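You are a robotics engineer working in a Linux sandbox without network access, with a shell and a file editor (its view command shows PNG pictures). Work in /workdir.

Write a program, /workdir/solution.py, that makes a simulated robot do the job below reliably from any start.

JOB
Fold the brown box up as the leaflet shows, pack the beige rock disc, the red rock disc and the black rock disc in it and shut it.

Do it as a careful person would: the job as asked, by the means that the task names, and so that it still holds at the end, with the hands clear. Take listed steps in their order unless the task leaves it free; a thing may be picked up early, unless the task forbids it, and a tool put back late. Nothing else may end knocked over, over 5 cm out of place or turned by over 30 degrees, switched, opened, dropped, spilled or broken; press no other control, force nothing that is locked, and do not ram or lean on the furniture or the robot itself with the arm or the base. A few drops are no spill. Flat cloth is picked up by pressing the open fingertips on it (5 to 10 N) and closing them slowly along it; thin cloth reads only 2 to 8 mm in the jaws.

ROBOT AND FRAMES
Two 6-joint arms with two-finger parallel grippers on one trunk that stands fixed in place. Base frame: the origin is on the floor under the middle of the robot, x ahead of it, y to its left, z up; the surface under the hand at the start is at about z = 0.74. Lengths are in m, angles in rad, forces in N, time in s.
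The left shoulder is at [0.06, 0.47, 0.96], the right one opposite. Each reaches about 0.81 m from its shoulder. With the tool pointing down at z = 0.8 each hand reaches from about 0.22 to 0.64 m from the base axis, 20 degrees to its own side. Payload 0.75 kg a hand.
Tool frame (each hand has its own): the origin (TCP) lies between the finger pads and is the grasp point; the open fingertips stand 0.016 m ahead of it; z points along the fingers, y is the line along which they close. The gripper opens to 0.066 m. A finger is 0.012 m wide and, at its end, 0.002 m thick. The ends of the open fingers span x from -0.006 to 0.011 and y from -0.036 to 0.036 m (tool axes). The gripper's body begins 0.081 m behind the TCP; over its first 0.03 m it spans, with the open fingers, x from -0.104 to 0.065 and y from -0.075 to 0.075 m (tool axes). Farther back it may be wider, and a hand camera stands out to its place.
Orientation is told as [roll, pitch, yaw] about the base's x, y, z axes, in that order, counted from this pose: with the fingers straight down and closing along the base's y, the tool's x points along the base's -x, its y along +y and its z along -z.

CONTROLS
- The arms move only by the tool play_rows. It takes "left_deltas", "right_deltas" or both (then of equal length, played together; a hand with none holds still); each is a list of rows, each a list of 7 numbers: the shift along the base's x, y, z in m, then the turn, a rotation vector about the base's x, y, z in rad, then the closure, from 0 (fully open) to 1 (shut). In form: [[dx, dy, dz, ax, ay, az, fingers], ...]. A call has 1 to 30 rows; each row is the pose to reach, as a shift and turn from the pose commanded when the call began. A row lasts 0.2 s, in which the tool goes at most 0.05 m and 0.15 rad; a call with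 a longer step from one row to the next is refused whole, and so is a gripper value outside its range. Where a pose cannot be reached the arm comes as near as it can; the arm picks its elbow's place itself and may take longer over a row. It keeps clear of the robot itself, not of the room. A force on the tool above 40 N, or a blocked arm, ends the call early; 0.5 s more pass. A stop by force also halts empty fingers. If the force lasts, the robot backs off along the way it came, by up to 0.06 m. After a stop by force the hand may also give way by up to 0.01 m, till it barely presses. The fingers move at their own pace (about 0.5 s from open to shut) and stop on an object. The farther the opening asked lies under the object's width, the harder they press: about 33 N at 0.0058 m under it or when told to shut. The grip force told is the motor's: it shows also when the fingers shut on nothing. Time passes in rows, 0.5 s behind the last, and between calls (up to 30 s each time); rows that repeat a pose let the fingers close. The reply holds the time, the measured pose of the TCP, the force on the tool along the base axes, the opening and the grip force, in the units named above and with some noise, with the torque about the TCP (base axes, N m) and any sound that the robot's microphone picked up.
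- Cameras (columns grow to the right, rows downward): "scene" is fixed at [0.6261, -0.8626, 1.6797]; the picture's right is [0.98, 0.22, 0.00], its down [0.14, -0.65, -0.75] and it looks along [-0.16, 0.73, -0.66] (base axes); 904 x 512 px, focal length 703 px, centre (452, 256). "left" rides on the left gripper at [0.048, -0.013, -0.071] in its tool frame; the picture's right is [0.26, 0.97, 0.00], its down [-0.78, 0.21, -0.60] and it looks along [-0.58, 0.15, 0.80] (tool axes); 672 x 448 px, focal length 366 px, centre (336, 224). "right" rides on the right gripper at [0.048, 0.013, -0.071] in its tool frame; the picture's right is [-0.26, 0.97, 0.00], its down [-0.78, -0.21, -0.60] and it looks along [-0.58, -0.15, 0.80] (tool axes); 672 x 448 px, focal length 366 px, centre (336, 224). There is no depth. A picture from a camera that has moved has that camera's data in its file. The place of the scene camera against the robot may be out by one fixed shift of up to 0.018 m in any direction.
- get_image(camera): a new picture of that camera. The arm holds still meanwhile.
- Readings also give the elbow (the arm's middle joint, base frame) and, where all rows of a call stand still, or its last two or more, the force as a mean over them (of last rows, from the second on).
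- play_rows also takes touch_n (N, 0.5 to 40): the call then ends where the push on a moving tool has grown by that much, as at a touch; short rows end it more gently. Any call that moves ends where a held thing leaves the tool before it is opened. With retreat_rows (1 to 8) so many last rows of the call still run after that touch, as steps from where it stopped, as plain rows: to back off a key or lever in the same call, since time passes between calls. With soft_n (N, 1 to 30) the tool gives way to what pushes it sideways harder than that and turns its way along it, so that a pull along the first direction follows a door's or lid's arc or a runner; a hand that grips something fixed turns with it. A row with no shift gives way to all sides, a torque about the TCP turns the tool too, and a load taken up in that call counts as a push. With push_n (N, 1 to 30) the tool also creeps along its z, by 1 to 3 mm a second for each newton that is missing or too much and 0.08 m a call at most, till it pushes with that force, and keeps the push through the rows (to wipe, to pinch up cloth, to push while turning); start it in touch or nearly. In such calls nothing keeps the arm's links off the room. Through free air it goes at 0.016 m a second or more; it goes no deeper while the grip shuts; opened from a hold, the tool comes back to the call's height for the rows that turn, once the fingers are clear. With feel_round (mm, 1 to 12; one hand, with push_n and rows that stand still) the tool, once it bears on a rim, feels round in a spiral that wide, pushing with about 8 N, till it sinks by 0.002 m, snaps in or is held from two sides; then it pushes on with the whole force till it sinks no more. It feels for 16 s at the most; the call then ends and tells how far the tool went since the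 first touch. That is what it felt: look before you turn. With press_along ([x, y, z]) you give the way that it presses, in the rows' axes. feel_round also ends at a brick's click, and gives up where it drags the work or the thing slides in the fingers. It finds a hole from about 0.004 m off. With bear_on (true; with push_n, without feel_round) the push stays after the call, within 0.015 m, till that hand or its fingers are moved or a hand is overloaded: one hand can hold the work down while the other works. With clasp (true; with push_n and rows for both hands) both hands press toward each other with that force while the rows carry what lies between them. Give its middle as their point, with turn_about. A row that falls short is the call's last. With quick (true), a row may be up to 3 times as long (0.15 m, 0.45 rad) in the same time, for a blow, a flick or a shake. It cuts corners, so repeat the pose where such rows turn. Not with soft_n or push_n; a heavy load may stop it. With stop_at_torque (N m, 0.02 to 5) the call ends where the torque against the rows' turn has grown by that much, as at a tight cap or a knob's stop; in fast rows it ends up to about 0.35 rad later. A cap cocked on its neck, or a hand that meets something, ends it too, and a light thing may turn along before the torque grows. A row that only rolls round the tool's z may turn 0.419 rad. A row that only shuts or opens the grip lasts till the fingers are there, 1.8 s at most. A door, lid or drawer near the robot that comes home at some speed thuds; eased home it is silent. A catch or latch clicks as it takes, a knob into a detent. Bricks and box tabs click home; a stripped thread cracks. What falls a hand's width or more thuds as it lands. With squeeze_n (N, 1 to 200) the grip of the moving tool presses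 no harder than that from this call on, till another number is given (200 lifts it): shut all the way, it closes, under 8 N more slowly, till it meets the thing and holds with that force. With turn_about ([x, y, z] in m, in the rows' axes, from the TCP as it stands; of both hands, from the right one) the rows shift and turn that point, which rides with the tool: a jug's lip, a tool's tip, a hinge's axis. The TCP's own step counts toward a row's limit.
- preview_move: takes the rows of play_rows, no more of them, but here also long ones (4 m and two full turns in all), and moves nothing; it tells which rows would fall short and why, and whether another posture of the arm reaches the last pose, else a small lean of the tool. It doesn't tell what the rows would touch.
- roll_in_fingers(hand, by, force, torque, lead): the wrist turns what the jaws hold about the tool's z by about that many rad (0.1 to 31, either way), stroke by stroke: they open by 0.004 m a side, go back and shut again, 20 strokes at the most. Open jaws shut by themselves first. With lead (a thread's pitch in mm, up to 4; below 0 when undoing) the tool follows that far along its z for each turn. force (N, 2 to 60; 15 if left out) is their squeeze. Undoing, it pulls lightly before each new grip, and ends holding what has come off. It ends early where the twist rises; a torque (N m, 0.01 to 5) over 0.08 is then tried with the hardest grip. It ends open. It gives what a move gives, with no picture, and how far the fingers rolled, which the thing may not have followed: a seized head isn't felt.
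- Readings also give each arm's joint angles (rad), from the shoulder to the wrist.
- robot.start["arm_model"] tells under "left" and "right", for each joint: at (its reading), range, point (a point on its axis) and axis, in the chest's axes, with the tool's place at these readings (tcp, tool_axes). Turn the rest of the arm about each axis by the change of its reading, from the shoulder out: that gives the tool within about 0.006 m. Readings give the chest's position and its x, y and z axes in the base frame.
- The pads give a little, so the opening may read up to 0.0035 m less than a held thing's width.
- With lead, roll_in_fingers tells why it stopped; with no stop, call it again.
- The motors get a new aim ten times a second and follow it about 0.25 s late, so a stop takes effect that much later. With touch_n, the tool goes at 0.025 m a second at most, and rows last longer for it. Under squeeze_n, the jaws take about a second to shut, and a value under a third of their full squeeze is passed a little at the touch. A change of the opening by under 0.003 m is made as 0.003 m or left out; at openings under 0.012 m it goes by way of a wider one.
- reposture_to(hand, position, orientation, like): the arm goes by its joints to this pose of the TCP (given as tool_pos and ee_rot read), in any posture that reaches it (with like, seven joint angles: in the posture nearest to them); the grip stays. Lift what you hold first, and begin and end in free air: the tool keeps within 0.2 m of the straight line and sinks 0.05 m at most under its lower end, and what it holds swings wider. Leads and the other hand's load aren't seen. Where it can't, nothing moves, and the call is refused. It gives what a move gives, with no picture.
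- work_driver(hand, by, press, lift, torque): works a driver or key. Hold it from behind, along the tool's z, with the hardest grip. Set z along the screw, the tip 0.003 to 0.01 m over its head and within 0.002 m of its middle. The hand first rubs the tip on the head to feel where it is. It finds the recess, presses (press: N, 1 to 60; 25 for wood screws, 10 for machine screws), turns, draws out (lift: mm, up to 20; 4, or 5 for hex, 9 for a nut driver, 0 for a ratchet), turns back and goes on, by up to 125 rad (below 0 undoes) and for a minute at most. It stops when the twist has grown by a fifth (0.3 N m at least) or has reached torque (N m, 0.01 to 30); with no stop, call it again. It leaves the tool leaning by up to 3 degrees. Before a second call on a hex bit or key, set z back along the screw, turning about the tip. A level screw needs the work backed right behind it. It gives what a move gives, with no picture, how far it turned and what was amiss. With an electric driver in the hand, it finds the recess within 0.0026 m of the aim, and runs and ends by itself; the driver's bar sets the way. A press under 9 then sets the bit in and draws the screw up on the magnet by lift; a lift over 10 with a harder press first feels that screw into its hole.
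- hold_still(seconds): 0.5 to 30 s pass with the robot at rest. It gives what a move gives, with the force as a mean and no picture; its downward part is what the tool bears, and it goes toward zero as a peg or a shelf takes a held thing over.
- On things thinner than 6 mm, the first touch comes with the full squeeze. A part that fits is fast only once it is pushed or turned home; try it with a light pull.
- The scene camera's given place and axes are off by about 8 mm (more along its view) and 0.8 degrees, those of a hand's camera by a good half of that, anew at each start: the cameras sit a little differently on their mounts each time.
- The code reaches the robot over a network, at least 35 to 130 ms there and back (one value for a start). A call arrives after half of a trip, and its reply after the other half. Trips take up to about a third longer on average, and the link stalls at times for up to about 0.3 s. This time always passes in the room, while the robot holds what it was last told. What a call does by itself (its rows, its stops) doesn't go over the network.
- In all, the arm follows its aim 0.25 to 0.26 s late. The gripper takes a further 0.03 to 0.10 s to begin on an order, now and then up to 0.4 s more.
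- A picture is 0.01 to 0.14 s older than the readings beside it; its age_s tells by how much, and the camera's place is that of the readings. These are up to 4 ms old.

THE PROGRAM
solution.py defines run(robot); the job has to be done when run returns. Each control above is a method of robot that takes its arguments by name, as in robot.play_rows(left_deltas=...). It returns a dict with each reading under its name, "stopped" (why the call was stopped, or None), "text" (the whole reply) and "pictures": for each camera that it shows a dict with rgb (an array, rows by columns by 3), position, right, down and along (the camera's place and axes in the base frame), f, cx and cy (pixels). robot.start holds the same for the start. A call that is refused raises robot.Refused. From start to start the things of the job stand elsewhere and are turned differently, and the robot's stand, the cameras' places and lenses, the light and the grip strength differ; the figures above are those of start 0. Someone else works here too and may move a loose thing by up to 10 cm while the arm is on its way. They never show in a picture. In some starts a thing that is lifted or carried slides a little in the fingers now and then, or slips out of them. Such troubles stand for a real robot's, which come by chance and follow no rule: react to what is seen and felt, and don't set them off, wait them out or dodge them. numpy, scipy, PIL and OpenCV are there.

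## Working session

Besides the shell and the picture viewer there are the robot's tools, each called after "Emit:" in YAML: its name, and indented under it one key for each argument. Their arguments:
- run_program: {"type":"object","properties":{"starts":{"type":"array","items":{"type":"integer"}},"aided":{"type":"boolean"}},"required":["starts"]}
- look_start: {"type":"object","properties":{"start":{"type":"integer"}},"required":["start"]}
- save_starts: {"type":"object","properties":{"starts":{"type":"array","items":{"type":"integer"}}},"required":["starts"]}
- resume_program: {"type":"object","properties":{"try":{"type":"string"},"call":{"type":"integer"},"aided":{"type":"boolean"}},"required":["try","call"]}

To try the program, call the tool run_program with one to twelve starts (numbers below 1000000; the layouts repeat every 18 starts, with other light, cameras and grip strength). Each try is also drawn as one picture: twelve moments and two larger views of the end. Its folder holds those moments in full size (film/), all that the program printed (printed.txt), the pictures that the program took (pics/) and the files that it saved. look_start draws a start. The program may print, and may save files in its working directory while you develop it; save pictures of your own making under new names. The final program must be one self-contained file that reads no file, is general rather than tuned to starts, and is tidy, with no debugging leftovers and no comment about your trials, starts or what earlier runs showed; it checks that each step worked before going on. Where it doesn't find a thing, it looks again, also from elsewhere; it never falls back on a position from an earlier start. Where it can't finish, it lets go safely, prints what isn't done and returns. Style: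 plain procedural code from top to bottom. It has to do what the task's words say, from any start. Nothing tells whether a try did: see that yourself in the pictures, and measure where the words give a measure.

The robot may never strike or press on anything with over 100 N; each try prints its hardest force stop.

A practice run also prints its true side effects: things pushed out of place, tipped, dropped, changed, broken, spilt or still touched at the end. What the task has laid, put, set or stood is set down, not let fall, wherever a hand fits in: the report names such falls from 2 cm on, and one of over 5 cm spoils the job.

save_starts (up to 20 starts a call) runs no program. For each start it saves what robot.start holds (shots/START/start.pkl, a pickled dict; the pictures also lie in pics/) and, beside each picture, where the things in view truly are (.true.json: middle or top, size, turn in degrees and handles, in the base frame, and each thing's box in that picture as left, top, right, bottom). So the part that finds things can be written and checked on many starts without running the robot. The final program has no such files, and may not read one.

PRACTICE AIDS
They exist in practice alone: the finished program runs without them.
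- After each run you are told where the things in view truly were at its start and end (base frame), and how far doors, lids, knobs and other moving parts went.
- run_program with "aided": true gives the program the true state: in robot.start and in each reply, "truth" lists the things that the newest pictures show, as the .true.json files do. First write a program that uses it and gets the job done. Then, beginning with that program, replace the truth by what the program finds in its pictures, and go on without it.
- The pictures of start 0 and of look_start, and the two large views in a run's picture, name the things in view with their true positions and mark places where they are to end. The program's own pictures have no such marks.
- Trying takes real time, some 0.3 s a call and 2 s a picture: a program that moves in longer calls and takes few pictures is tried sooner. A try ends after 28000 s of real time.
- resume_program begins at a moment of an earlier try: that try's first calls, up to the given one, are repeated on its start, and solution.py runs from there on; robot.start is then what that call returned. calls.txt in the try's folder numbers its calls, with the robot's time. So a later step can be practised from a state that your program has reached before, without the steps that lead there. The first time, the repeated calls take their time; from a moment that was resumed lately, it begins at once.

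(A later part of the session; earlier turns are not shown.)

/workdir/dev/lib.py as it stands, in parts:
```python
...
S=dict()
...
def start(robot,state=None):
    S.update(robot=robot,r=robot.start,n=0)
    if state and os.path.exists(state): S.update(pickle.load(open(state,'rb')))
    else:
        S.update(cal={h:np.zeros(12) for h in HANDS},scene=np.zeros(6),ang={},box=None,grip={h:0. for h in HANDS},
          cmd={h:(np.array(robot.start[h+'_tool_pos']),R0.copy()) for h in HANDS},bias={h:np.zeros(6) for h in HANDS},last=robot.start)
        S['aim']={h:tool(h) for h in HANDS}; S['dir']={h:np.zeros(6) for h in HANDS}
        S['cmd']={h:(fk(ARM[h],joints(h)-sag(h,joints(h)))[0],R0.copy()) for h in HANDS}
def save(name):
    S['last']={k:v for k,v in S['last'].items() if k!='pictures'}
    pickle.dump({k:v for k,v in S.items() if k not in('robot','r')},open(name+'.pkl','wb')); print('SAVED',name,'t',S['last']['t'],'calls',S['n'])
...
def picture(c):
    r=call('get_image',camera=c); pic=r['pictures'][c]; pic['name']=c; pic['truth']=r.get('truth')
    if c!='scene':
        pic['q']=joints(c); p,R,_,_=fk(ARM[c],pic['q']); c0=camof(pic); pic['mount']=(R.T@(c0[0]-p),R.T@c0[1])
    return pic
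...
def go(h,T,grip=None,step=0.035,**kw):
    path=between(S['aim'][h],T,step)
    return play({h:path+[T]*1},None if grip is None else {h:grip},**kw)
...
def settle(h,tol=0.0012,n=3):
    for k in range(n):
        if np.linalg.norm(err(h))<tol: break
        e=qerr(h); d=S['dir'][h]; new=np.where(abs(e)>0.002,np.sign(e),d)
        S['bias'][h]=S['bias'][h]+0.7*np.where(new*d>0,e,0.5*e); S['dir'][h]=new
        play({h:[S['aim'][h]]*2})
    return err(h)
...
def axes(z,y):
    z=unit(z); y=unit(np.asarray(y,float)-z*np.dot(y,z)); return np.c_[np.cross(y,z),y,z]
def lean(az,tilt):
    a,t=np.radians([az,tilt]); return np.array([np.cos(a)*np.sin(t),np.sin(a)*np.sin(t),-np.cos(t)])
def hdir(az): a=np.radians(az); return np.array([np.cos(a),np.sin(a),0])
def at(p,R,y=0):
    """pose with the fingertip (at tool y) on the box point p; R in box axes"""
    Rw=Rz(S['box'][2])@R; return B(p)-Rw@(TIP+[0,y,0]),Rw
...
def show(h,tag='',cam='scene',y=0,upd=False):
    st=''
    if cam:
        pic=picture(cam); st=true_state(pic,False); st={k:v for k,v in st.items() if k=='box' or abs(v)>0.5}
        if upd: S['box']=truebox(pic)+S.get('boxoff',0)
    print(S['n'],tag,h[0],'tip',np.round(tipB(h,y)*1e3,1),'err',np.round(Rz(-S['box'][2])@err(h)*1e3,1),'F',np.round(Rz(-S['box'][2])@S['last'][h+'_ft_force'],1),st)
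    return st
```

```bash
cd /workdir; ls; ls runs dev v | head -100; cat dev/kin.py; cat dev/lib.py
```

```text
dev
last.sh
pics
runs
shots
solution.py
start0
v
dev:
__pycache__
boxm.py
kin.py
lib.py
pnp.pkl
rect.py
t1.py
t2.py
t3.py
t4.py
t5.py
t6.py

runs:
002_start17
003_start17
004_start0
004_start17
004_start3
005_start17
006_start17
007_start17
008_start17
009_start17
010_start17

v:
a.png
b.png
leaf.png
scenes0.png
scenes1.png
scenes2.png
import numpy as np
from scipy.spatial.transform import Rotation as Rot
R0=np.diag([-1.,1,-1])
def rpy(a): return Rot.from_euler('xyz',a).as_matrix()@R0
def expm(w): return Rot.from_rotvec(w).as_matrix()
def logm(R): return Rot.from_matrix(R).as_rotvec()
def unit(v): v=np.asarray(v,float); return v/np.linalg.norm(v)
J6=[0,1,3,4,5,6]
def nominal(h):
    s=1 if h=='left' else -1; y=0.47*s
    return dict(at=np.array([0,0,np.pi/2,0,0,0]),pt=np.array([[.06,y,.912],[.06,y,.96],[.1196,y,1.26],[.3196,y,1.26],[.4195,y,1.26],[.5242,y,1.26]]),
      ax=np.array([[0,0,-s],[0,1,0],[0,1,0],[-s,0,0],[0,1,0],[-s,0,0]],float),tcp=np.array([.6193,y,1.26]),R=np.array([[0,0,1.],[0,1,0],[-1,0,0]]),
      rng=np.array([[-3.05,3.05],[-1.815,1.2217],[.035,3.106],[-3.05,3.05],[-1.8326,2.199],[-3.05,3.05]]))
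ARM={h:nominal(h) for h in ('left','right')}
def rodr(a,t):
    K=np.array([[0,-a[2],a[1]],[a[2],0,-a[0]],[-a[1],a[0],0]])
    return np.eye(3)+np.sin(t)*K+(1-np.cos(t))*K@K
def fk(m,q):
    R=np.eye(3); t=np.zeros(3); P=[];A=[]
    for j in range(6):
        p=R@m['pt'][j]+t; a=R@m['ax'][j]; P.append(p);A.append(a)
        Q=rodr(a,q[j]-m['at'][j]); R=Q@R; t=Q@(t-p)+p
    return R@m['tcp']+t,R@m['R'],np.array(P),np.array(A)
def jac(p,P,A): return np.vstack([np.cross(A,p-P).T,A.T])
def ik(m,p,R,q=None,it=60):
    q=(np.array([.9,.4,1.2,0,1.5,.9]) if q is None else q).copy()
    for _ in range(it):
        pp,RR,P,A=fk(m,q); e=np.r_[p-pp,0.2*logm(R@RR.T)]
        if np.linalg.norm(e)<1e-5: break
        J=jac(pp,P,A); J[3:]*=0.2
        d=J.T@np.linalg.solve(J@J.T+1e-4*np.eye(6),e); d*=min(1,0.4/np.abs(d).max())
        q=np.clip(q+d,m['rng'][:,0],m['rng'][:,1])
    return q,np.linalg.norm(e)
import pickle, os
from boxm import *
from scipy.optimize import least_squares
np.set_printoptions(precision=4,suppress=True,linewidth=200)
HANDS=('left','right'); SIDE={'left':1,'right':-1}
TIP=np.array([0.003,0,0.016]); OPEN=0.066
FRIC=np.array([2,13.5,5.5,2.5,2.5,2])*1e-3
GIVE=np.array([0,3,1.8,12,6,70])*1e-3
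def sag(h,q):
    p,R,P,A=fk(ARM[h],q); t=np.zeros(6)
    for j,m,c in [(1,0.79,P[1]*0.3+P[2]*0.7),(2,0.32,P[2]*.45+P[3]*.55),(3,0.41,P[3]*.5+P[4]*.5),(4,0.115,P[4]+R[:,2]*0.047),(5,0.6,P[4]+R[:,2]*0.11-R[:,0]*0.01)]:
        t[:j+1]+=(np.cross(c-P[:j+1],[0,0,-9.81*m])*A[:j+1]).sum(1)
    return t*GIVE
S=dict()
def Rx(a): return rodr([1,0,0],a)
def Ry(a): return rodr([0,1,0],a)
def Rz(a): return rodr([0,0,1],a)
def wrap(a): return (a+np.pi)%(2*np.pi)-np.pi
def aik(h,p,R,near=None):
    s=SIDE[h]; w=p-0.1998*R[:,2]-[0.06,0.47*s,0.96]; L1,L2,b=0.30586,0.2999,np.arctan2(0.0596,0.3)
    az=np.arctan2(w[1],w[0]); r=np.hypot(w[0],w[1]); d=np.linalg.norm(w); dd=np.clip(d,0.05,L1+L2-1e-4)
    q2=np.pi/2-np.arctan2(w[2],r)-np.arccos((L1**2+dd**2-L2**2)/(2*L1*dd))-b
    q3=np.pi-np.arccos((L1**2+L2**2-dd**2)/(2*L1*L2))+b
    M=(Rz(az)@Ry(q2+q3-np.pi/2)).T@R@ARM[h]['R'].T
    q5=np.arccos(np.clip(M[0,0],-1,1)); a4=np.arctan2(M[1,0],-M[2,0]); a6=np.arctan2(M[0,1],M[0,2])
    q=np.array([-s*az,q2,q3,-s*a4,q5,-s*a6]); alt=np.r_[q[:3],wrap(q[3]+np.pi),-q5,wrap(q[5]+np.pi)]
    if near is not None and np.abs(alt-near).sum()<np.abs(q-near).sum(): q=alt
    rg=ARM[h]['rng']
    return q,min((q-rg[:,0]).min(),(rg[:,1]-q).min(),(L1+L2-d)*10)
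def start(robot,state=None):
    S.update(robot=robot,r=robot.start,n=0)
    if state and os.path.exists(state): S.update(pickle.load(open(state,'rb')))
    else:
        S.update(cal={h:np.zeros(12) for h in HANDS},scene=np.zeros(6),ang={},box=None,grip={h:0. for h in HANDS},
          cmd={h:(np.array(robot.start[h+'_tool_pos']),R0.copy()) for h in HANDS},bias={h:np.zeros(6) for h in HANDS},last=robot.start)
        S['aim']={h:tool(h) for h in HANDS}; S['dir']={h:np.zeros(6) for h in HANDS}
        S['cmd']={h:(fk(ARM[h],joints(h)-sag(h,joints(h)))[0],R0.copy()) for h in HANDS}
def save(name):
    S['last']={k:v for k,v in S['last'].items() if k!='pictures'}
    pickle.dump({k:v for k,v in S.items() if k not in('robot','r')},open(name+'.pkl','wb')); print('SAVED',name,'t',S['last']['t'],'calls',S['n'])
def joints(h,r=None):
    r=r or S['last']; return np.array(r[h+'_joint angles'])[J6]
def tool(h,q=None,cal=None):
    cal=S['cal'][h] if cal is None else cal
    return fk(ARM[h],(joints(h) if q is None else q)+cal[:6])[:2]
def call(name,**kw):
    r=getattr(S['robot'],name)(**kw); S['n']+=1
    if 't' in r and 'left_tool_pos' in r: S['last']=r
    return r
def picture(c):
    r=call('get_image',camera=c); pic=r['pictures'][c]; pic['name']=c; pic['truth']=r.get('truth')
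    if c!='scene':
        pic['q']=joints(c); p,R,_,_=fk(ARM[c],pic['q']); c0=camof(pic); pic['mount']=(R.T@(c0[0]-p),R.T@c0[1])
    return pic
def camera(pic,cal=None):
    c=pic['name']
    if c=='scene':
        x=S['scene'] if cal is None else cal; c0=camof(pic); return c0[0]+x[:3],expm(x[3:])@c0[1]
    x=S['cal'][c] if cal is None else cal; p,R=tool(c,pic['q'],x)
    return p+R@(pic['mount'][0]+x[6:9]),R@expm(x[9:12])@pic['mount'][1]
# ---- motion
def between(a,b,step,turn=0.12):
    d=b[0]-a[0]; w=logm(b[1]@a[1].T); n=int(max(1,np.ceil(np.linalg.norm(d)/step),np.ceil(np.linalg.norm(w)/turn)))
    return [(a[0]+d*k/n,expm(w*k/n)@a[1]) for k in range(1,n+1)]
def play(paths,grips=None,ff=1.0,**kw):
    """paths: hand -> list of true TCP poses, one for each row"""
    n=max(len(p) for p in paths.values()); plan={}
    for h,path in paths.items():
        path=list(path)+[path[-1]]*(n-len(path)); q0=aik(h,*S['aim'][h],joints(h))[0]; out=[]
        g=(grips or {}).get(h,S['grip'][h]); g=[g]*n if np.isscalar(g) else list(g)+[g[-1]]*(n-len(g))
        for T,gk in zip(path,g):
            q,room=aik(h,*T,q0)
            if room<0: print('!! out of reach',h,T[0],q,room)
            S['dir'][h]=np.clip(S['dir'][h]+(q-q0)/0.003,-1,1); q0=q
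            out.append((fk(ARM[h],q-S['cal'][h][:6]-sag(h,q)+S['bias'][h]+ff*FRIC*S['dir'][h])[:2],gk,T))
        plan[h]=out
    for i in range(0,n,30):
        rows={}
        for h,out in plan.items():
            p0,Ra=S['cmd'][h]; rows[h+'_deltas']=[[*map(float,C[0]-p0),*map(float,logm(C[1]@Ra.T)),float(g)] for C,g,_ in out[i:i+30]]
        r=call('play_rows',**rows,**kw)
        for h,out in plan.items(): S['cmd'][h],S['grip'][h],S['aim'][h]=out[:i+30][-1]
        extra=[l for l in r['text'].split('\n') if not l.startswith(('t:','left_','right_','chest','left joints','right joints','stops so far','stopped in'))]
        if r['stopped'] or extra: print('  >>',r['stopped'],extra)
        if r['stopped']:
            for h in plan: S['cmd'][h]=fk(ARM[h],joints(h))[:2]; S['aim'][h]=tool(h)
            break
    return r
def go(h,T,grip=None,step=0.035,**kw):
    path=between(S['aim'][h],T,step)
    return play({h:path+[T]*1},None if grip is None else {h:grip},**kw)
def err(h):
    p,R=tool(h); return p-S['aim'][h][0]
def qerr(h): return aik(h,*S['aim'][h],joints(h))[0]-S['cal'][h][:6]-joints(h)
def learn(h,gain=0.5):
    S['bias'][h]=S['bias'][h]+gain*np.clip(qerr(h),-0.02,0.02)
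def settle(h,tol=0.0012,n=3):
    for k in range(n):
        if np.linalg.norm(err(h))<tol: break
        e=qerr(h); d=S['dir'][h]; new=np.where(abs(e)>0.002,np.sign(e),d)
        S['bias'][h]=S['bias'][h]+0.7*np.where(new*d>0,e,0.5*e); S['dir'][h]=new
        play({h:[S['aim'][h]]*2})
    return err(h)
# ---- box frame
def B(p):
    b=S['box']; return Rz(b[2])@np.asarray(p,float)+[b[0],b[1],0.74]
def toB(p):
    b=S['box']; return Rz(-b[2])@(p-[b[0],b[1],0.74])
def dirB(v): return Rz(S['box'][2])@np.asarray(v,float)
def axes(z,y):
    z=unit(z); y=unit(np.asarray(y,float)-z*np.dot(y,z)); return np.c_[np.cross(y,z),y,z]
def lean(az,tilt):
    a,t=np.radians([az,tilt]); return np.array([np.cos(a)*np.sin(t),np.sin(a)*np.sin(t),-np.cos(t)])
def hdir(az): a=np.radians(az); return np.array([np.cos(a),np.sin(a),0])
def at(p,R,y=0):
    """pose with the fingertip (at tool y) on the box point p; R in box axes"""
    Rw=Rz(S['box'][2])@R; return B(p)-Rw@(TIP+[0,y,0]),Rw
def tipB(h,y=0):
    p,R=tool(h); return toB(p+R@(TIP+[0,y,0]))
def true_state(pic,show=True):
    out={}
    for t in pic['truth'] or []:
        if 'now' in t: out[t['name'][10:]]=t['now']
        if t['name']=='brown box': out['box']=t['centre']+[t['yaw'],t['tilt']]
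    if show: print('   truth',{k:v for k,v in out.items() if k=='box' or abs(v)>0.5})
    return out
# ---- calibration
def calibrate(pics):
    F=frames(S['box'],{}); obs=[]; b0=np.array(S['box'])
    for pic in pics:
        cam,O,res,H=pnp(pic,coarse(pic,camera(pic),F),F)
        if H is None or len(O)<60 or np.median(abs(res))>0.5: print('bad view',pic['name'],len(O)); continue
        C=np.linalg.inv(H)*1.0+np.diag([0.0004**2]*3+[0.0015**2]*3)
        obs.append((pic,cam,np.linalg.cholesky(np.linalg.inv(C)).T))
    sig=np.r_[[0.03,0.015,0.02,0.05,0.03,0.04,.004,.004,.004,.007,.007,.002]*2,[.02]*3,[.015]*3,1,1,1]
    def res(x):
        Q=Rz(x[32]); o=np.r_[b0[:2],0]; out=[]
        for pic,cam,W in obs:
            c=camera(pic,{'left':x[:12],'right':x[12:24],'scene':x[24:30]}[pic['name']])
            out.append(W@np.r_[Q.T@(c[0]-o-[x[30],x[31],0])+o-cam[0],logm(Q.T@c[1]@cam[1].T)])
        return np.r_[np.concatenate(out),x/sig]
    x=least_squares(res,np.zeros(33),loss='soft_l1',f_scale=2,x_scale=sig).x
    S['cal']={'left':x[:12],'right':x[12:24]}; S['scene']=x[24:30]; S['box']=b0+x[30:]
    print('calibrated',len(obs),'rms',np.sqrt(np.mean(res(x)[:-33]**2)),'box',S['box'][:2],np.degrees(S['box'][2]))
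    for h in HANDS: S['aim'][h]=fk(ARM[h],aik(h,*S['aim'][h],joints(h))[0]+S['cal'][h][:6])[:2]; print(h,np.degrees(x[:6] if h=='left' else x[12:18]))
PARK={'left':np.array([0.33,0.36,1.05]),'right':np.array([0.35,-0.36,1.05])}
def path_ok(h,a,b,q):
    for T in between(a,b,0.03):
        q,room=aik(h,*T,q)
        if room<0.08 or q[4]<0.25: return None
    return q
def survey(nv=8):
    play({h:between(S['aim'][h],(PARK[h],R0),0.035) for h in HANDS})
    pics=[picture('scene')]; b=true_state(pics[0])['box']; S['box']=np.array([b[0],b[1],np.radians(b[3])])
    rng=np.random.default_rng(1); c=B([0,0,0]); Y=dirB([0,1,0])
    for h in HANDS:
        n=0; s=SIDE[h]; cam=np.array([0.048,-0.013*s,-0.071]); look=unit(unit([-0.577,0.153*s,0.802])-0.2*np.array([-.776,.205*s,-.596]))
        while n<nv:
            R=Rz(rng.uniform(-1.2,1.2)+(0.2 if s>0 else 0.9))@rpy([rng.uniform(-.6,.6),rng.uniform(-.4,.7),0])
            p=c+Y*rng.uniform(0,0.1)-R@look*rng.uniform(0.2,0.32)-R@cam
            if p[2]<0.82 or p[0]<0.25 or (p-R[:,2]*0.12)[0]<0.28 or (p-c)@Y>0.15 or (p-R[:,2]*0.15-c)@Y>0.15: continue
            if path_ok(h,S['aim'][h],(p,R),joints(h)) is None: continue
            go(h,(p,R)); e0=err(h); pics.append(picture(h)); n+=1
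            print(h,'err',e0*1e3,S['bias'][h]*1e3); learn(h,0.35)
        go(h,(PARK[h],R0))
    calibrate(pics)
def truebox(pic):
    """box pose from truth pivots (finer than the rounded yaw)"""
    T={t['name']:t for t in pic['truth']}; A=[];Bv=[]
    for n,p in (('brown box',(0,0)),('brown box right side',(.0965,0)),('brown box left side',(-.0965,0)),('brown box front wall',(0,-.0615)),('brown box back wall',(0,.0615))):
        if n in T: A.append(p); Bv.append(T[n].get('pivot',T[n]['centre'])[:2])
    A=np.array(A);Bv=np.array(Bv); a=A-A.mean(0); b=Bv-Bv.mean(0)
    y=np.arctan2((a[:,0]*b[:,1]-a[:,1]*b[:,0]).sum(),(a*b).sum()) if len(A)>2 else np.radians(T['brown box']['yaw'])
    return np.r_[Bv.mean(0)-Rz(y)[:2,:2]@A.mean(0),y]
def show(h,tag='',cam='scene',y=0,upd=False):
    st=''
    if cam:
        pic=picture(cam); st=true_state(pic,False); st={k:v for k,v in st.items() if k=='box' or abs(v)>0.5}
        if upd: S['box']=truebox(pic)+S.get('boxoff',0)
    print(S['n'],tag,h[0],'tip',np.round(tipB(h,y)*1e3,1),'err',np.round(Rz(-S['box'][2])@err(h)*1e3,1),'F',np.round(Rz(-S['box'][2])@S['last'][h+'_ft_force'],1),st)
    return st
```

```bash
cd /workdir; cat dev/boxm.py; cat solution.py
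```

```text
import cv2
from scipy import ndimage
from kin import *
HALF=0.0013
def mir(half): return half+[(-x,y) for x,y in half[::-1]]
def panels():
    P={}
    P['base']=(None,None,None,mir([(96.5,-61.5),(96.5,61.5)]))
    P['front']=('base',(0,-61.5),(-1,0),mir([(97.8,-104.7),(97.8,-64),(96.5,-61.5)]))
    P['top']=('front',(0,-104.7),(-1,0),mir([(94.5,-111.4),(94.5,-104.7)]))
    P['inner']=('top',(0,-111.4),(-1,0),mir([(36.5,-153),(37.5,-155.6),(69,-155.6),(70,-152.9),(92.3,-152.9),(94.5,-111.4)]))
    P['back']=('base',(0,61.5),(1,0),mir([(96.5,61.5),(96.5,104.7)]))
    P['lid']=('back',(0,104.7),(1,0),mir([(92.6,104.7),(92.6,218.1)]))
    P['flap']=('lid',(0,218),(1,0),mir([(86.8,218.1),(75.6,252.5)]))
    for n,s in (('right',1),('left',-1)):
        f=lambda pts:[(s*x,y) for x,y in pts][::s]
        P[n]=('base',(s*96.5,0),(0,-s),f([(96.5,-58.3),(139.8,-58.3),(139.8,58.3),(96.5,58.3)]))
        P[n+' front ear']=(n,(0,-58.3),(-1,0),f([(99.6,-114),(128,-114),(138,-94.5),(138,-58.3),(99.6,-58.3)]))
        P[n+' back ear']=(n,(0,58.3),(1,0),f([(99.4,58.3),(138,58.3),(138,89),(127.7,108.7),(99.4,108.7)]))
        P[n+' wing']=('lid',(s*92,0),(0,-s),f([(92.6,110.9),(99,112.2),(106,117),(113,124.5),(120,135),(126.9,148.8),(126.9,197.7),(92.6,211.4)]))
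    return {k:(v[0],None if v[1] is None else np.r_[v[1],0]/1000,None if v[1] is None else np.r_[v[2],0.],np.array(v[3],float)/1000) for k,v in P.items()}
PAN=panels()
SLOTS=[np.array([(s*x,y) for x,y in [(35,-57.2),(35,-52.8),(71.5,-52.8),(71.5,-57.2)]][::s])/1000 for s in (1,-1)]
def frames(pose,ang):
    R=rodr([0,0,1],pose[2]); F={'base':(R,np.array([pose[0],pose[1],0.74+HALF]))}
    for k,(par,pt,ax,_) in PAN.items():
        if par:
            Q=rodr(ax,ang.get(k,0)); R,t=F[par]; F[k]=(R@Q,t+R@(pt-Q@pt))
    return F
def samples(step=0.004):
    S={}
    for k,v in PAN.items():
        out=[]
        for poly in [v[3]]+(SLOTS if k=='base' else []):
            for i,(a,b) in enumerate(zip(poly,np.roll(poly,-1,0))):
                L=np.linalg.norm(b-a); n=int(L/step)
                if L<0.006: continue
                d=(b-a)/L
                for u in (np.arange(n)+.5)/n: out.append(np.r_[a+(b-a)*u,0,d[1],-d[0],0,d,0,i if poly is v[3] else 100+i,u])
        S[k]=np.array(out)
    return S
SAM=samples()
def camof(pic): return np.array(pic['position'],float),Rot.from_matrix(np.array([pic['right'],pic['down'],pic['along']]).T).as_matrix()
def proj(pic,cam,P):
    Q=(P-cam[0])@cam[1]; z=np.maximum(Q[...,2:],0.01)
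    return Q[...,:2]/z*pic['f']+[pic['cx']-.5,pic['cy']-.5]
def lift(poly,z): return np.c_[poly,np.full(len(poly),z)]
def mask(pic,cam,F):
    M=np.zeros(pic['rgb'].shape[:2],np.uint8)
    pix=lambda k,p,z:np.round(np.clip(proj(pic,cam,lift(p,z)@F[k][0].T+F[k][1]),-4000,4000)*8).astype(np.int32)
    for k,v in PAN.items():
        a,b=pix(k,v[3],HALF),pix(k,v[3],-HALF)
        for p in (a,b): cv2.fillPoly(M,[p],1,shift=3)
        if k=='base':
            for s in SLOTS: cv2.fillPoly(M,[pix(k,s,0)],0,shift=3)
    return M
def feat(pic):
    if 'hue' not in pic:
        I=cv2.GaussianBlur(pic['rgb'].astype('f4'),(0,0),0.7)
        pic['hue']=np.log((I[...,0]+6)/(I[...,1]+6)); pic['val']=I.mean(2)
    return pic['hue'],pic['val']
def samp(I,uv): return cv2.remap(I,uv[...,0].astype('f4'),uv[...,1].astype('f4'),cv2.INTER_LINEAR,borderMode=cv2.BORDER_REPLICATE)
def outline(pic,cam,F):
    M=mask(pic,cam,F).astype('f4'); out=[]
    for ki,(k,S) in enumerate(SAM.items()):
        R,t=F[k]; c=(cam[0]-t)@R; v=c-S[:,:3]
        P=S[:,:3].copy(); P[:,2]=HALF*np.sign(v[:,2])*np.where((v*S[:,3:6]).sum(1)>0,-1,1)
        W=P@R.T+t; uv=proj(pic,cam,W)
        d=proj(pic,cam,W+1e-3*S[:,6:9]@R.T)-uv; n=np.c_[d[:,1],-d[:,0]]*-np.sign(c[2]); n/=np.linalg.norm(n,axis=1)[:,None]+1e-9
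        out.append(np.c_[np.full(len(P),ki),P,uv,n,((W-cam[0])@cam[1][:,2]),S[:,9:]])
    O=np.vstack(out); H,W=M.shape; uv,n=O[:,4:6],O[:,6:8]
    m=samp(M,uv[:,None]+n[:,None]*np.array([-2,2.2,3.5])[:,None])
    return O[(uv[:,0]>4)&(uv[:,0]<W-5)&(uv[:,1]>4)&(uv[:,1]<H-5)&(O[:,8]>0.03)&(m[:,0]>.5)&(m[:,1]<.5)&(m[:,2]<.5)]
def measure(pic,O,rng):
    hue,val=feat(pic); s=np.arange(-rng-3,rng+3.1,0.5)
    uv=O[:,None,4:6]+O[:,None,6:8]*s[:,None]
    h=samp(hue,uv); v=samp(val,uv)
    g=h[:,:-6]-h[:,6:]; g[:,:3]=0; g[:,-3:]=0
    lo=np.minimum(v[:,:-6],v[:,6:]); g=g*(lo>45)*(h[:,6:]<pic.get('green',0.0))
    i=np.argmax(g*(1-0.3*np.abs(s[3:-3])/(rng+3)),1); r=np.arange(len(O))
    idx=np.clip(i[:,None]+np.arange(-2,9),0,len(s)-1); w=h[r[:,None],idx]
    hi,lw=w[:,0],w[:,-1]; fr=np.clip((w-lw[:,None])/np.maximum(hi-lw,1e-3)[:,None],0,1)
    off=s[idx[:,0]]+0.5*(fr.sum(1)-0.5)
    return off,(g[r,i]>0.15)&(hi-lw>0.15)
NAMES=list(PAN)
def world(O,F):
    Rs=np.array([F[k][0] for k in NAMES]); ts=np.array([F[k][1] for k in NAMES]); i=O[:,0].astype(int)
    return np.einsum('nij,nj->ni',Rs[i],O[:,1:4])+ts[i]
def coarse(pic,cam,F,R=45):
    hue,val=feat(pic); O=outline(pic,cam,F); card=np.where(val>45,np.tanh(hue*8),0).astype('f4')
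    g=np.radians(np.arange(-9,9.1,0.75)); W=np.array([(a,b,c) for a in g for b in g for c in np.radians(np.arange(-9,9.1,3))])
    Rs=Rot.from_rotvec(W).as_matrix(); O=O[::2]; c0=[pic['cx']-.5,pic['cy']-.5]; sc=0
    for s in (-1,1):
        ray=np.c_[(O[:,4:6]+6*s*O[:,6:8]-c0)/pic['f'],np.ones(len(O))]; Q=ray@Rs
        uv=Q[...,:2]/Q[...,2:]*pic['f']+c0
        sc=sc-s*cv2.remap(card,uv[...,0].astype('f4'),uv[...,1].astype('f4'),cv2.INTER_NEAREST).sum(1)
    return cam[0],cam[1]@Rs[np.argmax(sc)]
def pnp(pic,cam,F,rngs=(12,8,5,3,2,2)):
    for rng in rngs:
        O=outline(pic,cam,F); off,ok=measure(pic,O,rng); O,off=O[ok],off[ok]
        if len(O)<20: return cam,O,off,None
        W=world(O,F); tg=(O[:,4:6]*O[:,6:8]).sum(1)+off
        res=lambda c:(proj(pic,c,W)*O[:,6:8]).sum(1)-tg
        mv=lambda c,x:(c[0]+x[:3],expm(x[3:])@c[1])
        for it in range(4):
            r=res(cam); J=np.array([(res(mv(cam,e*1e-5))-r)/1e-5 for e in np.eye(6)]).T
            w=1/(1+(r/(0.3*rng))**2); H=J.T@(J*w[:,None])
            cam=mv(cam,-np.linalg.solve(H+np.diag([1e4]*3+[1e3]*3)*rng,J.T@(w*r)))
    return cam,O,res(cam),H
def draw(pic,cam,F,O=None,r=None,sc=1):
    im=cv2.resize(pic['rgb'],None,fx=sc,fy=sc,interpolation=cv2.INTER_CUBIC)
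    for k,v in PAN.items():
        cv2.polylines(im,[np.round((np.clip(proj(pic,cam,lift(v[3],HALF)@F[k][0].T+F[k][1]),-3000,3000)+.5)*sc*8-4).astype(np.int32)],True,(0,0,255),1,cv2.LINE_AA,3)
    if O is not None:
        for o,x in zip(O,r): cv2.circle(im,tuple(np.round((o[4:6]+.5)*sc).astype(int)),1,(255,0,0) if abs(x)>1 else (255,255,0),-1)
    return im
import sys; sys.path.insert(0,'/workdir/dev')
from lib import *
def run(robot):
    start(robot,'/workdir/runs/007_start17/down.pkl')
    S['box']=S['box']+[0.005,-0.007,0]
    go('right',at([0.16,-0.02,0.03],axes(lean(180,40),hdir(180))),0)
    Y=-0.035
    for tilt,push in ((15,0.02),(15,0.035),(5,0.035)):
        RR=axes(lean(180,tilt),hdir(180)); y=-0.033
        print(aik('right',*at([0.15,Y,0],RR,y)))
        go('right',at([0.148,Y,0.02],RR,y)); print(settle('right'))
        go('right',at([0.148,Y,0],RR,y),step=0.005); show('right',y=y,cam=None)
        go('right',at([0.14-push,Y,0],RR,y),step=0.005); show('right',y=y)
        picture('right')
        for z in (0.003,0.006,0.009,0.012,0.016,0.02):
            go('right',at([0.14-push,Y,z],RR,y),step=0.003); st=show('right',y=y)
        picture('right')
        go('right',at([0.16,Y,0.02],RR,y),step=0.01); st=show('right',y=y)
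        if st.get('right side',0)>5: break
    save('lift')
```

View /workdir/start0/pics/000_scene.png

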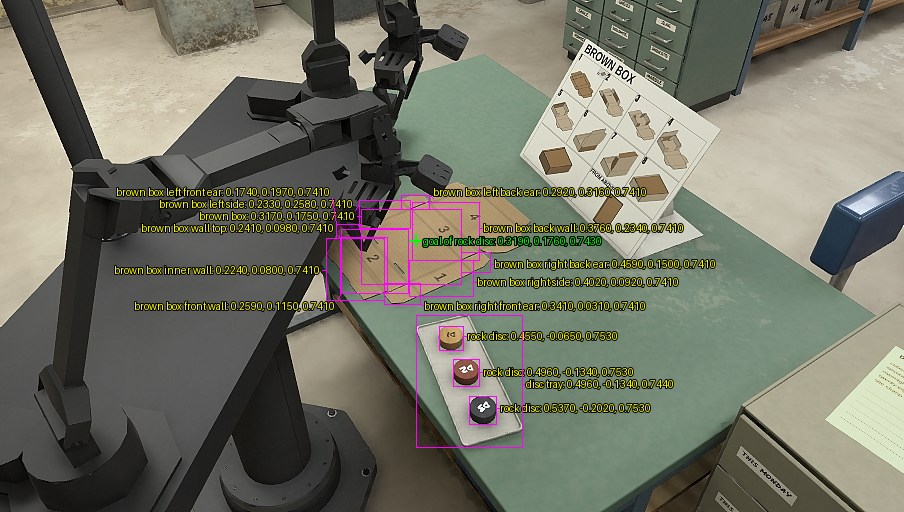

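View /workdir/v/leaf.png

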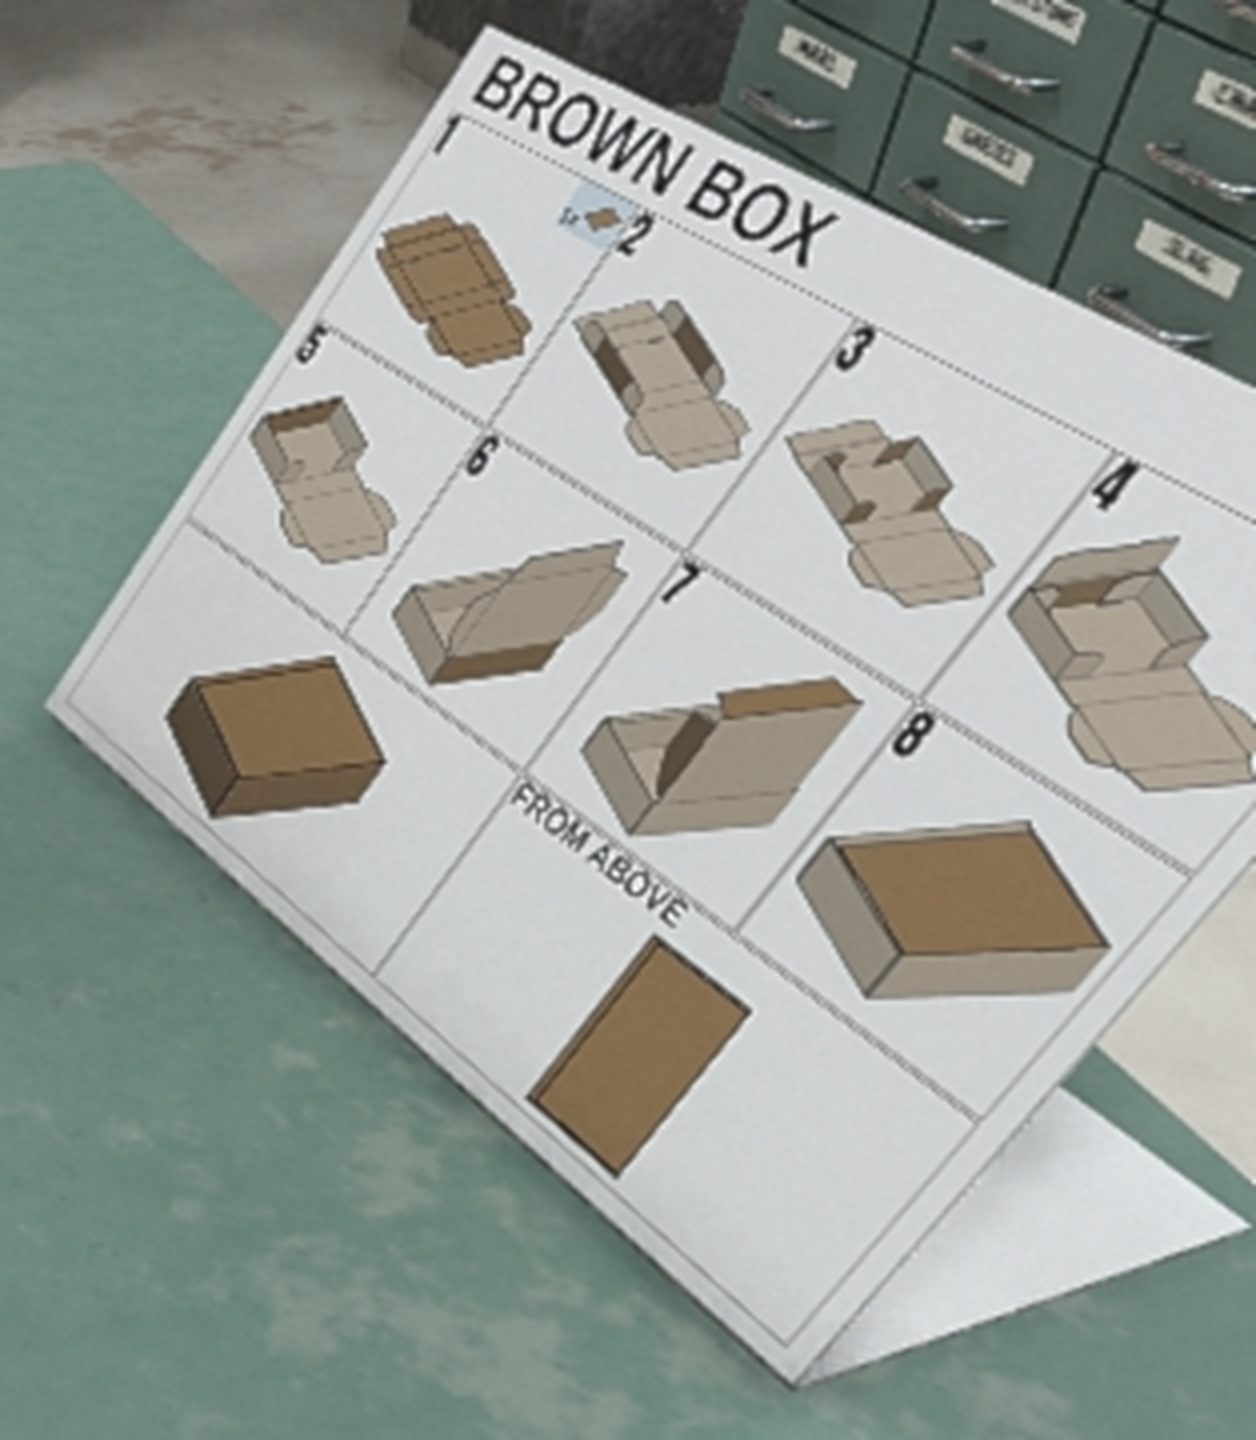

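```bash
cd /workdir; cat shots/17/pics/000_scene.true.json | head -c 5000; echo; ls runs/010_start17 runs/010_start17/pics | head -60; cat runs/010_start17/calls.txt | sed -n 25,60p | cut -c1-200
```

```text
{"time_s": 0.0, "things": [{"name": "brown box", "centre": [0.323, 0.096, 0.741], "size": [0.193, 0.123, 0.003], "yaw": -53.0, "tilt": 0, "foot_top_z": [0.74, 0.743], "box": [367, 182, 456, 292]}, {"name": "rock disc", "centre": [0.495, -0.156, 0.753], "size": [0.042, 0.042, 0.018], "yaw": -60.0, "tilt": 0, "foot_top_z": [0.744, 0.762], "box": [384, 411, 420, 450]}, {"name": "brown box inside", "top": [0.325, 0.097, 0.743], "size": [0.166, 0.086], "yaw": -53.0}, {"name": "rock disc", "centre": [0.552, -0.099, 0.753], "size": [0.042, 0.042, 0.018], "yaw": -45.0, "tilt": 0, "foot_top_z": [0.744, 0.762], "box": [450, 399, 485, 438]}, {"name": "rock disc", "centre": [0.608, -0.043, 0.753], "size": [0.042, 0.042, 0.018], "yaw": -30.0, "tilt": 0, "foot_top_z": [0.744, 0.762], "box": [514, 388, 549, 425]}, {"name": "brown box back wall", "centre": [0.39, 0.147, 0.741], "moves": "turns", "axis": [0.61, -0.8, 0.0], "pivot": [0.372, 0.134, 0.741], "now": -0.0, "shut_open": [90.0, 0.0], "box": [448, 181, 488, 288]}, {"name": "brown box front wall", "centre": [0.257, 0.046, 0.741], "moves": "turns", "axis": [-0.61, 0.8, 0.0], "pivot": [0.275, 0.059, 0.741], "now": -0.0, "shut_open": [90.0, 0.0], "box": [335, 184, 368, 294]}, {"name": "brown box right side", "centre": [0.395, 0.002, 0.741], "moves": "turns", "axis": [-0.8, -0.61, 0.0], "pivot": [0.382, 0.019, 0.741], "now": 0.0, "shut_open": [90.0, 0.0], "box": [368, 287, 456, 319]}, {"name": "brown box wall top", "centre": [0.237, 0.031, 0.741], "moves": "turns", "axis": [-0.61, 0.8, 0.0], "pivot": [0.24, 0.033, 0.741], "now":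 -0.0, "shut_open": [90.0, 0.0], "box": [331, 188, 339, 292]}, {"name": "brown box right front ear", "centre": [0.327, -0.049, 0.741], "handles": [[0.308, -0.059, 0.741]], "moves": "turns", "axis": [-0.61, 0.8, 0.0], "pivot": [0.349, -0.034, 0.741], "now": -0.0, "shut_open": [90.0, 0.0], "box": [327, 293, 369, 319]}, {"name": "brown box right back ear", "centre": [0.461, 0.053, 0.741], "handles": [[0.473, 0.067, 0.741]], "moves": "turns", "axis": [0.61, -0.8, 0.0], "pivot": [0.442, 0.037, 0.741], "now": 0.0, "shut_open": [90.0, 0.0], "box": [454, 287, 492, 313]}, {"name": "brown box left side", "centre": [0.252, 0.19, 0.741], "moves": "turns", "axis": [0.8, 0.61, 0.0], "pivot": [0.265, 0.173, 0.741], "now": 0.0, "shut_open": [90.0, 0.0], "box": [369, 161, 446, 185]}, {"name": "brown box inner wall", "centre": [0.218, 0.016, 0.741], "handles": [[0.208, 0.008, 0.741]], "moves": "turns", "axis": [-0.61, 0.8, 0.0], "pivot": [0.235, 0.029, 0.741], "now": 0.0, "shut_open": [90.0, 0.0], "box": [299, 188, 335, 292]}, {"name": "brown box lid", "centre": [0.452, 0.194, 0.741], "moves": "turns", "axis": [0.61, -0.8, 0.0], "pivot": [0.407, 0.16, 0.741], "now": -0.0, "shut_open": [90.0, 0.0], "box": [476, 180, 567, 284]}, {"name": "brown box left back ear", "centre": [0.318, 0.24, 0.741], "handles": [[0.337, 0.244, 0.741]], "moves": "turns", "axis": [0.61, -0.8, 0.0], "pivot": [0.298, 0.226, 0.741], "now": 0.0, "shut_open": [90.0, 0.0], "box": [444, 161, 478, 181]}, {"name": "brown box left front ear", "centre": [0.184, 0.138, 0.741], "handles": [[0.173, 0.119, 0.741]], "moves": "turns", "axis": [-0.61, 0.8, 0.0], "pivot": [0.205, 0.155, 0.741], "now": -0.0, "shut_open": [90.0, 0.0], "box": [333, 165, 370, 186]}]}
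runs/010_start17:
calls.txt
film
film.png
lift.pkl
pics
printed.txt
solution.py

runs/010_start17/pics:
052_scene.json
052_scene.png
061_scene.json
061_scene.png
062_right.json
062_right.png
064_scene.json
064_scene.png
066_scene.json
066_scene.png
068_scene.json
068_scene.png
070_scene.json
070_scene.png
072_scene.json
072_scene.png
074_scene.json
074_scene.png
075_right.json
075_right.png
077_scene.json
077_scene.png
085_scene.json
085_scene.png
086_right.json
086_right.png
088_scene.json
088_scene.png
090_scene.json
090_scene.png
092_scene.json
092_scene.png
094_scene.json
094_scene.png
096_scene.json
096_scene.png
098_scene.json
098_scene.png
099_right.json
099_right.png
101_scene.json
101_scene.png
106_scene.json
106_scene.png
107_right.json
107_right.png
109_scene.json
109_scene.png
111_scene.json
111_scene.png
25 31.1 s get_image
26 32.9 s play_rows
27 33.0 s get_image
28 36.6 s play_rows
29 44.2 s play_rows
30 45.4 s play_rows
31 46.4 s play_rows
32 47.4 s play_rows
33 48.4 s play_rows
34 49.8 s play_rows
35 49.9 s get_image
36 53.1 s play_rows
37 54.5 s play_rows
38 55.5 s play_rows
39 56.5 s play_rows
40 57.9 s play_rows
41 58.0 s get_image
42 59.1 s play_rows
43 60.7 s play_rows
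44 61.7 s play_rows
45 62.7 s play_rows
46 63.7 s play_rows
47 65.5 s play_rows
48 67.5 s play_rows
49 67.6 s get_image
50 67.7 s get_image
51 68.9 s play_rows
52 69.1 s get_image
53 70.3 s play_rows
54 70.4 s get_image
55 71.7 s play_rows
56 71.8 s get_image
57 73.1 s play_rows
58 73.2 s get_image
59 74.4 s play_rows
60 74.5 s get_image
```

```bash
cd /workdir; cat > solution.py <<'E'
import sys; sys.path.insert(0,'/workdir/dev')
from lib import *
def run(robot):
    start(robot,'/workdir/runs/007_start17/down.pkl')
    S['box']=S['box']+[0.005,-0.007,0]
    go('right',at([0.16,-0.02,0.03],axes(lean(180,40),hdir(180))),0)
    Y=-0.035
    RR=axes(lean(180,12),hdir(180)); y=-0.033
    go('right',at([0.148,Y,0.02],RR,y)); print(settle('right'))
    go('right',at([0.148,Y,0],RR,y),step=0.005); show('right',y=y,cam=None)
    go('right',at([0.105,Y,0],RR,y),step=0.005); show('right',y=y)
    for x,z in ((0.105,0.015),(0.105,0.025),(0.105,0.032),(0.1,0.035),(0.09,0.033)):
        go('right',at([x,Y,z],RR,y),step=0.003); st=show('right',y=y)
    picture('right')
    for x in (0.09,0.08,0.07,0.06,0.05):
        go('right',at([x,Y,0.03],RR,y),step=0.005); st=show('right',y=y)
        go('right',at([0.135,Y,0.025],RR,y),step=0.01); st=show('right','   rel',y=y)
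    picture('right')
    save('lift')
E
```

```text
(no output)
```

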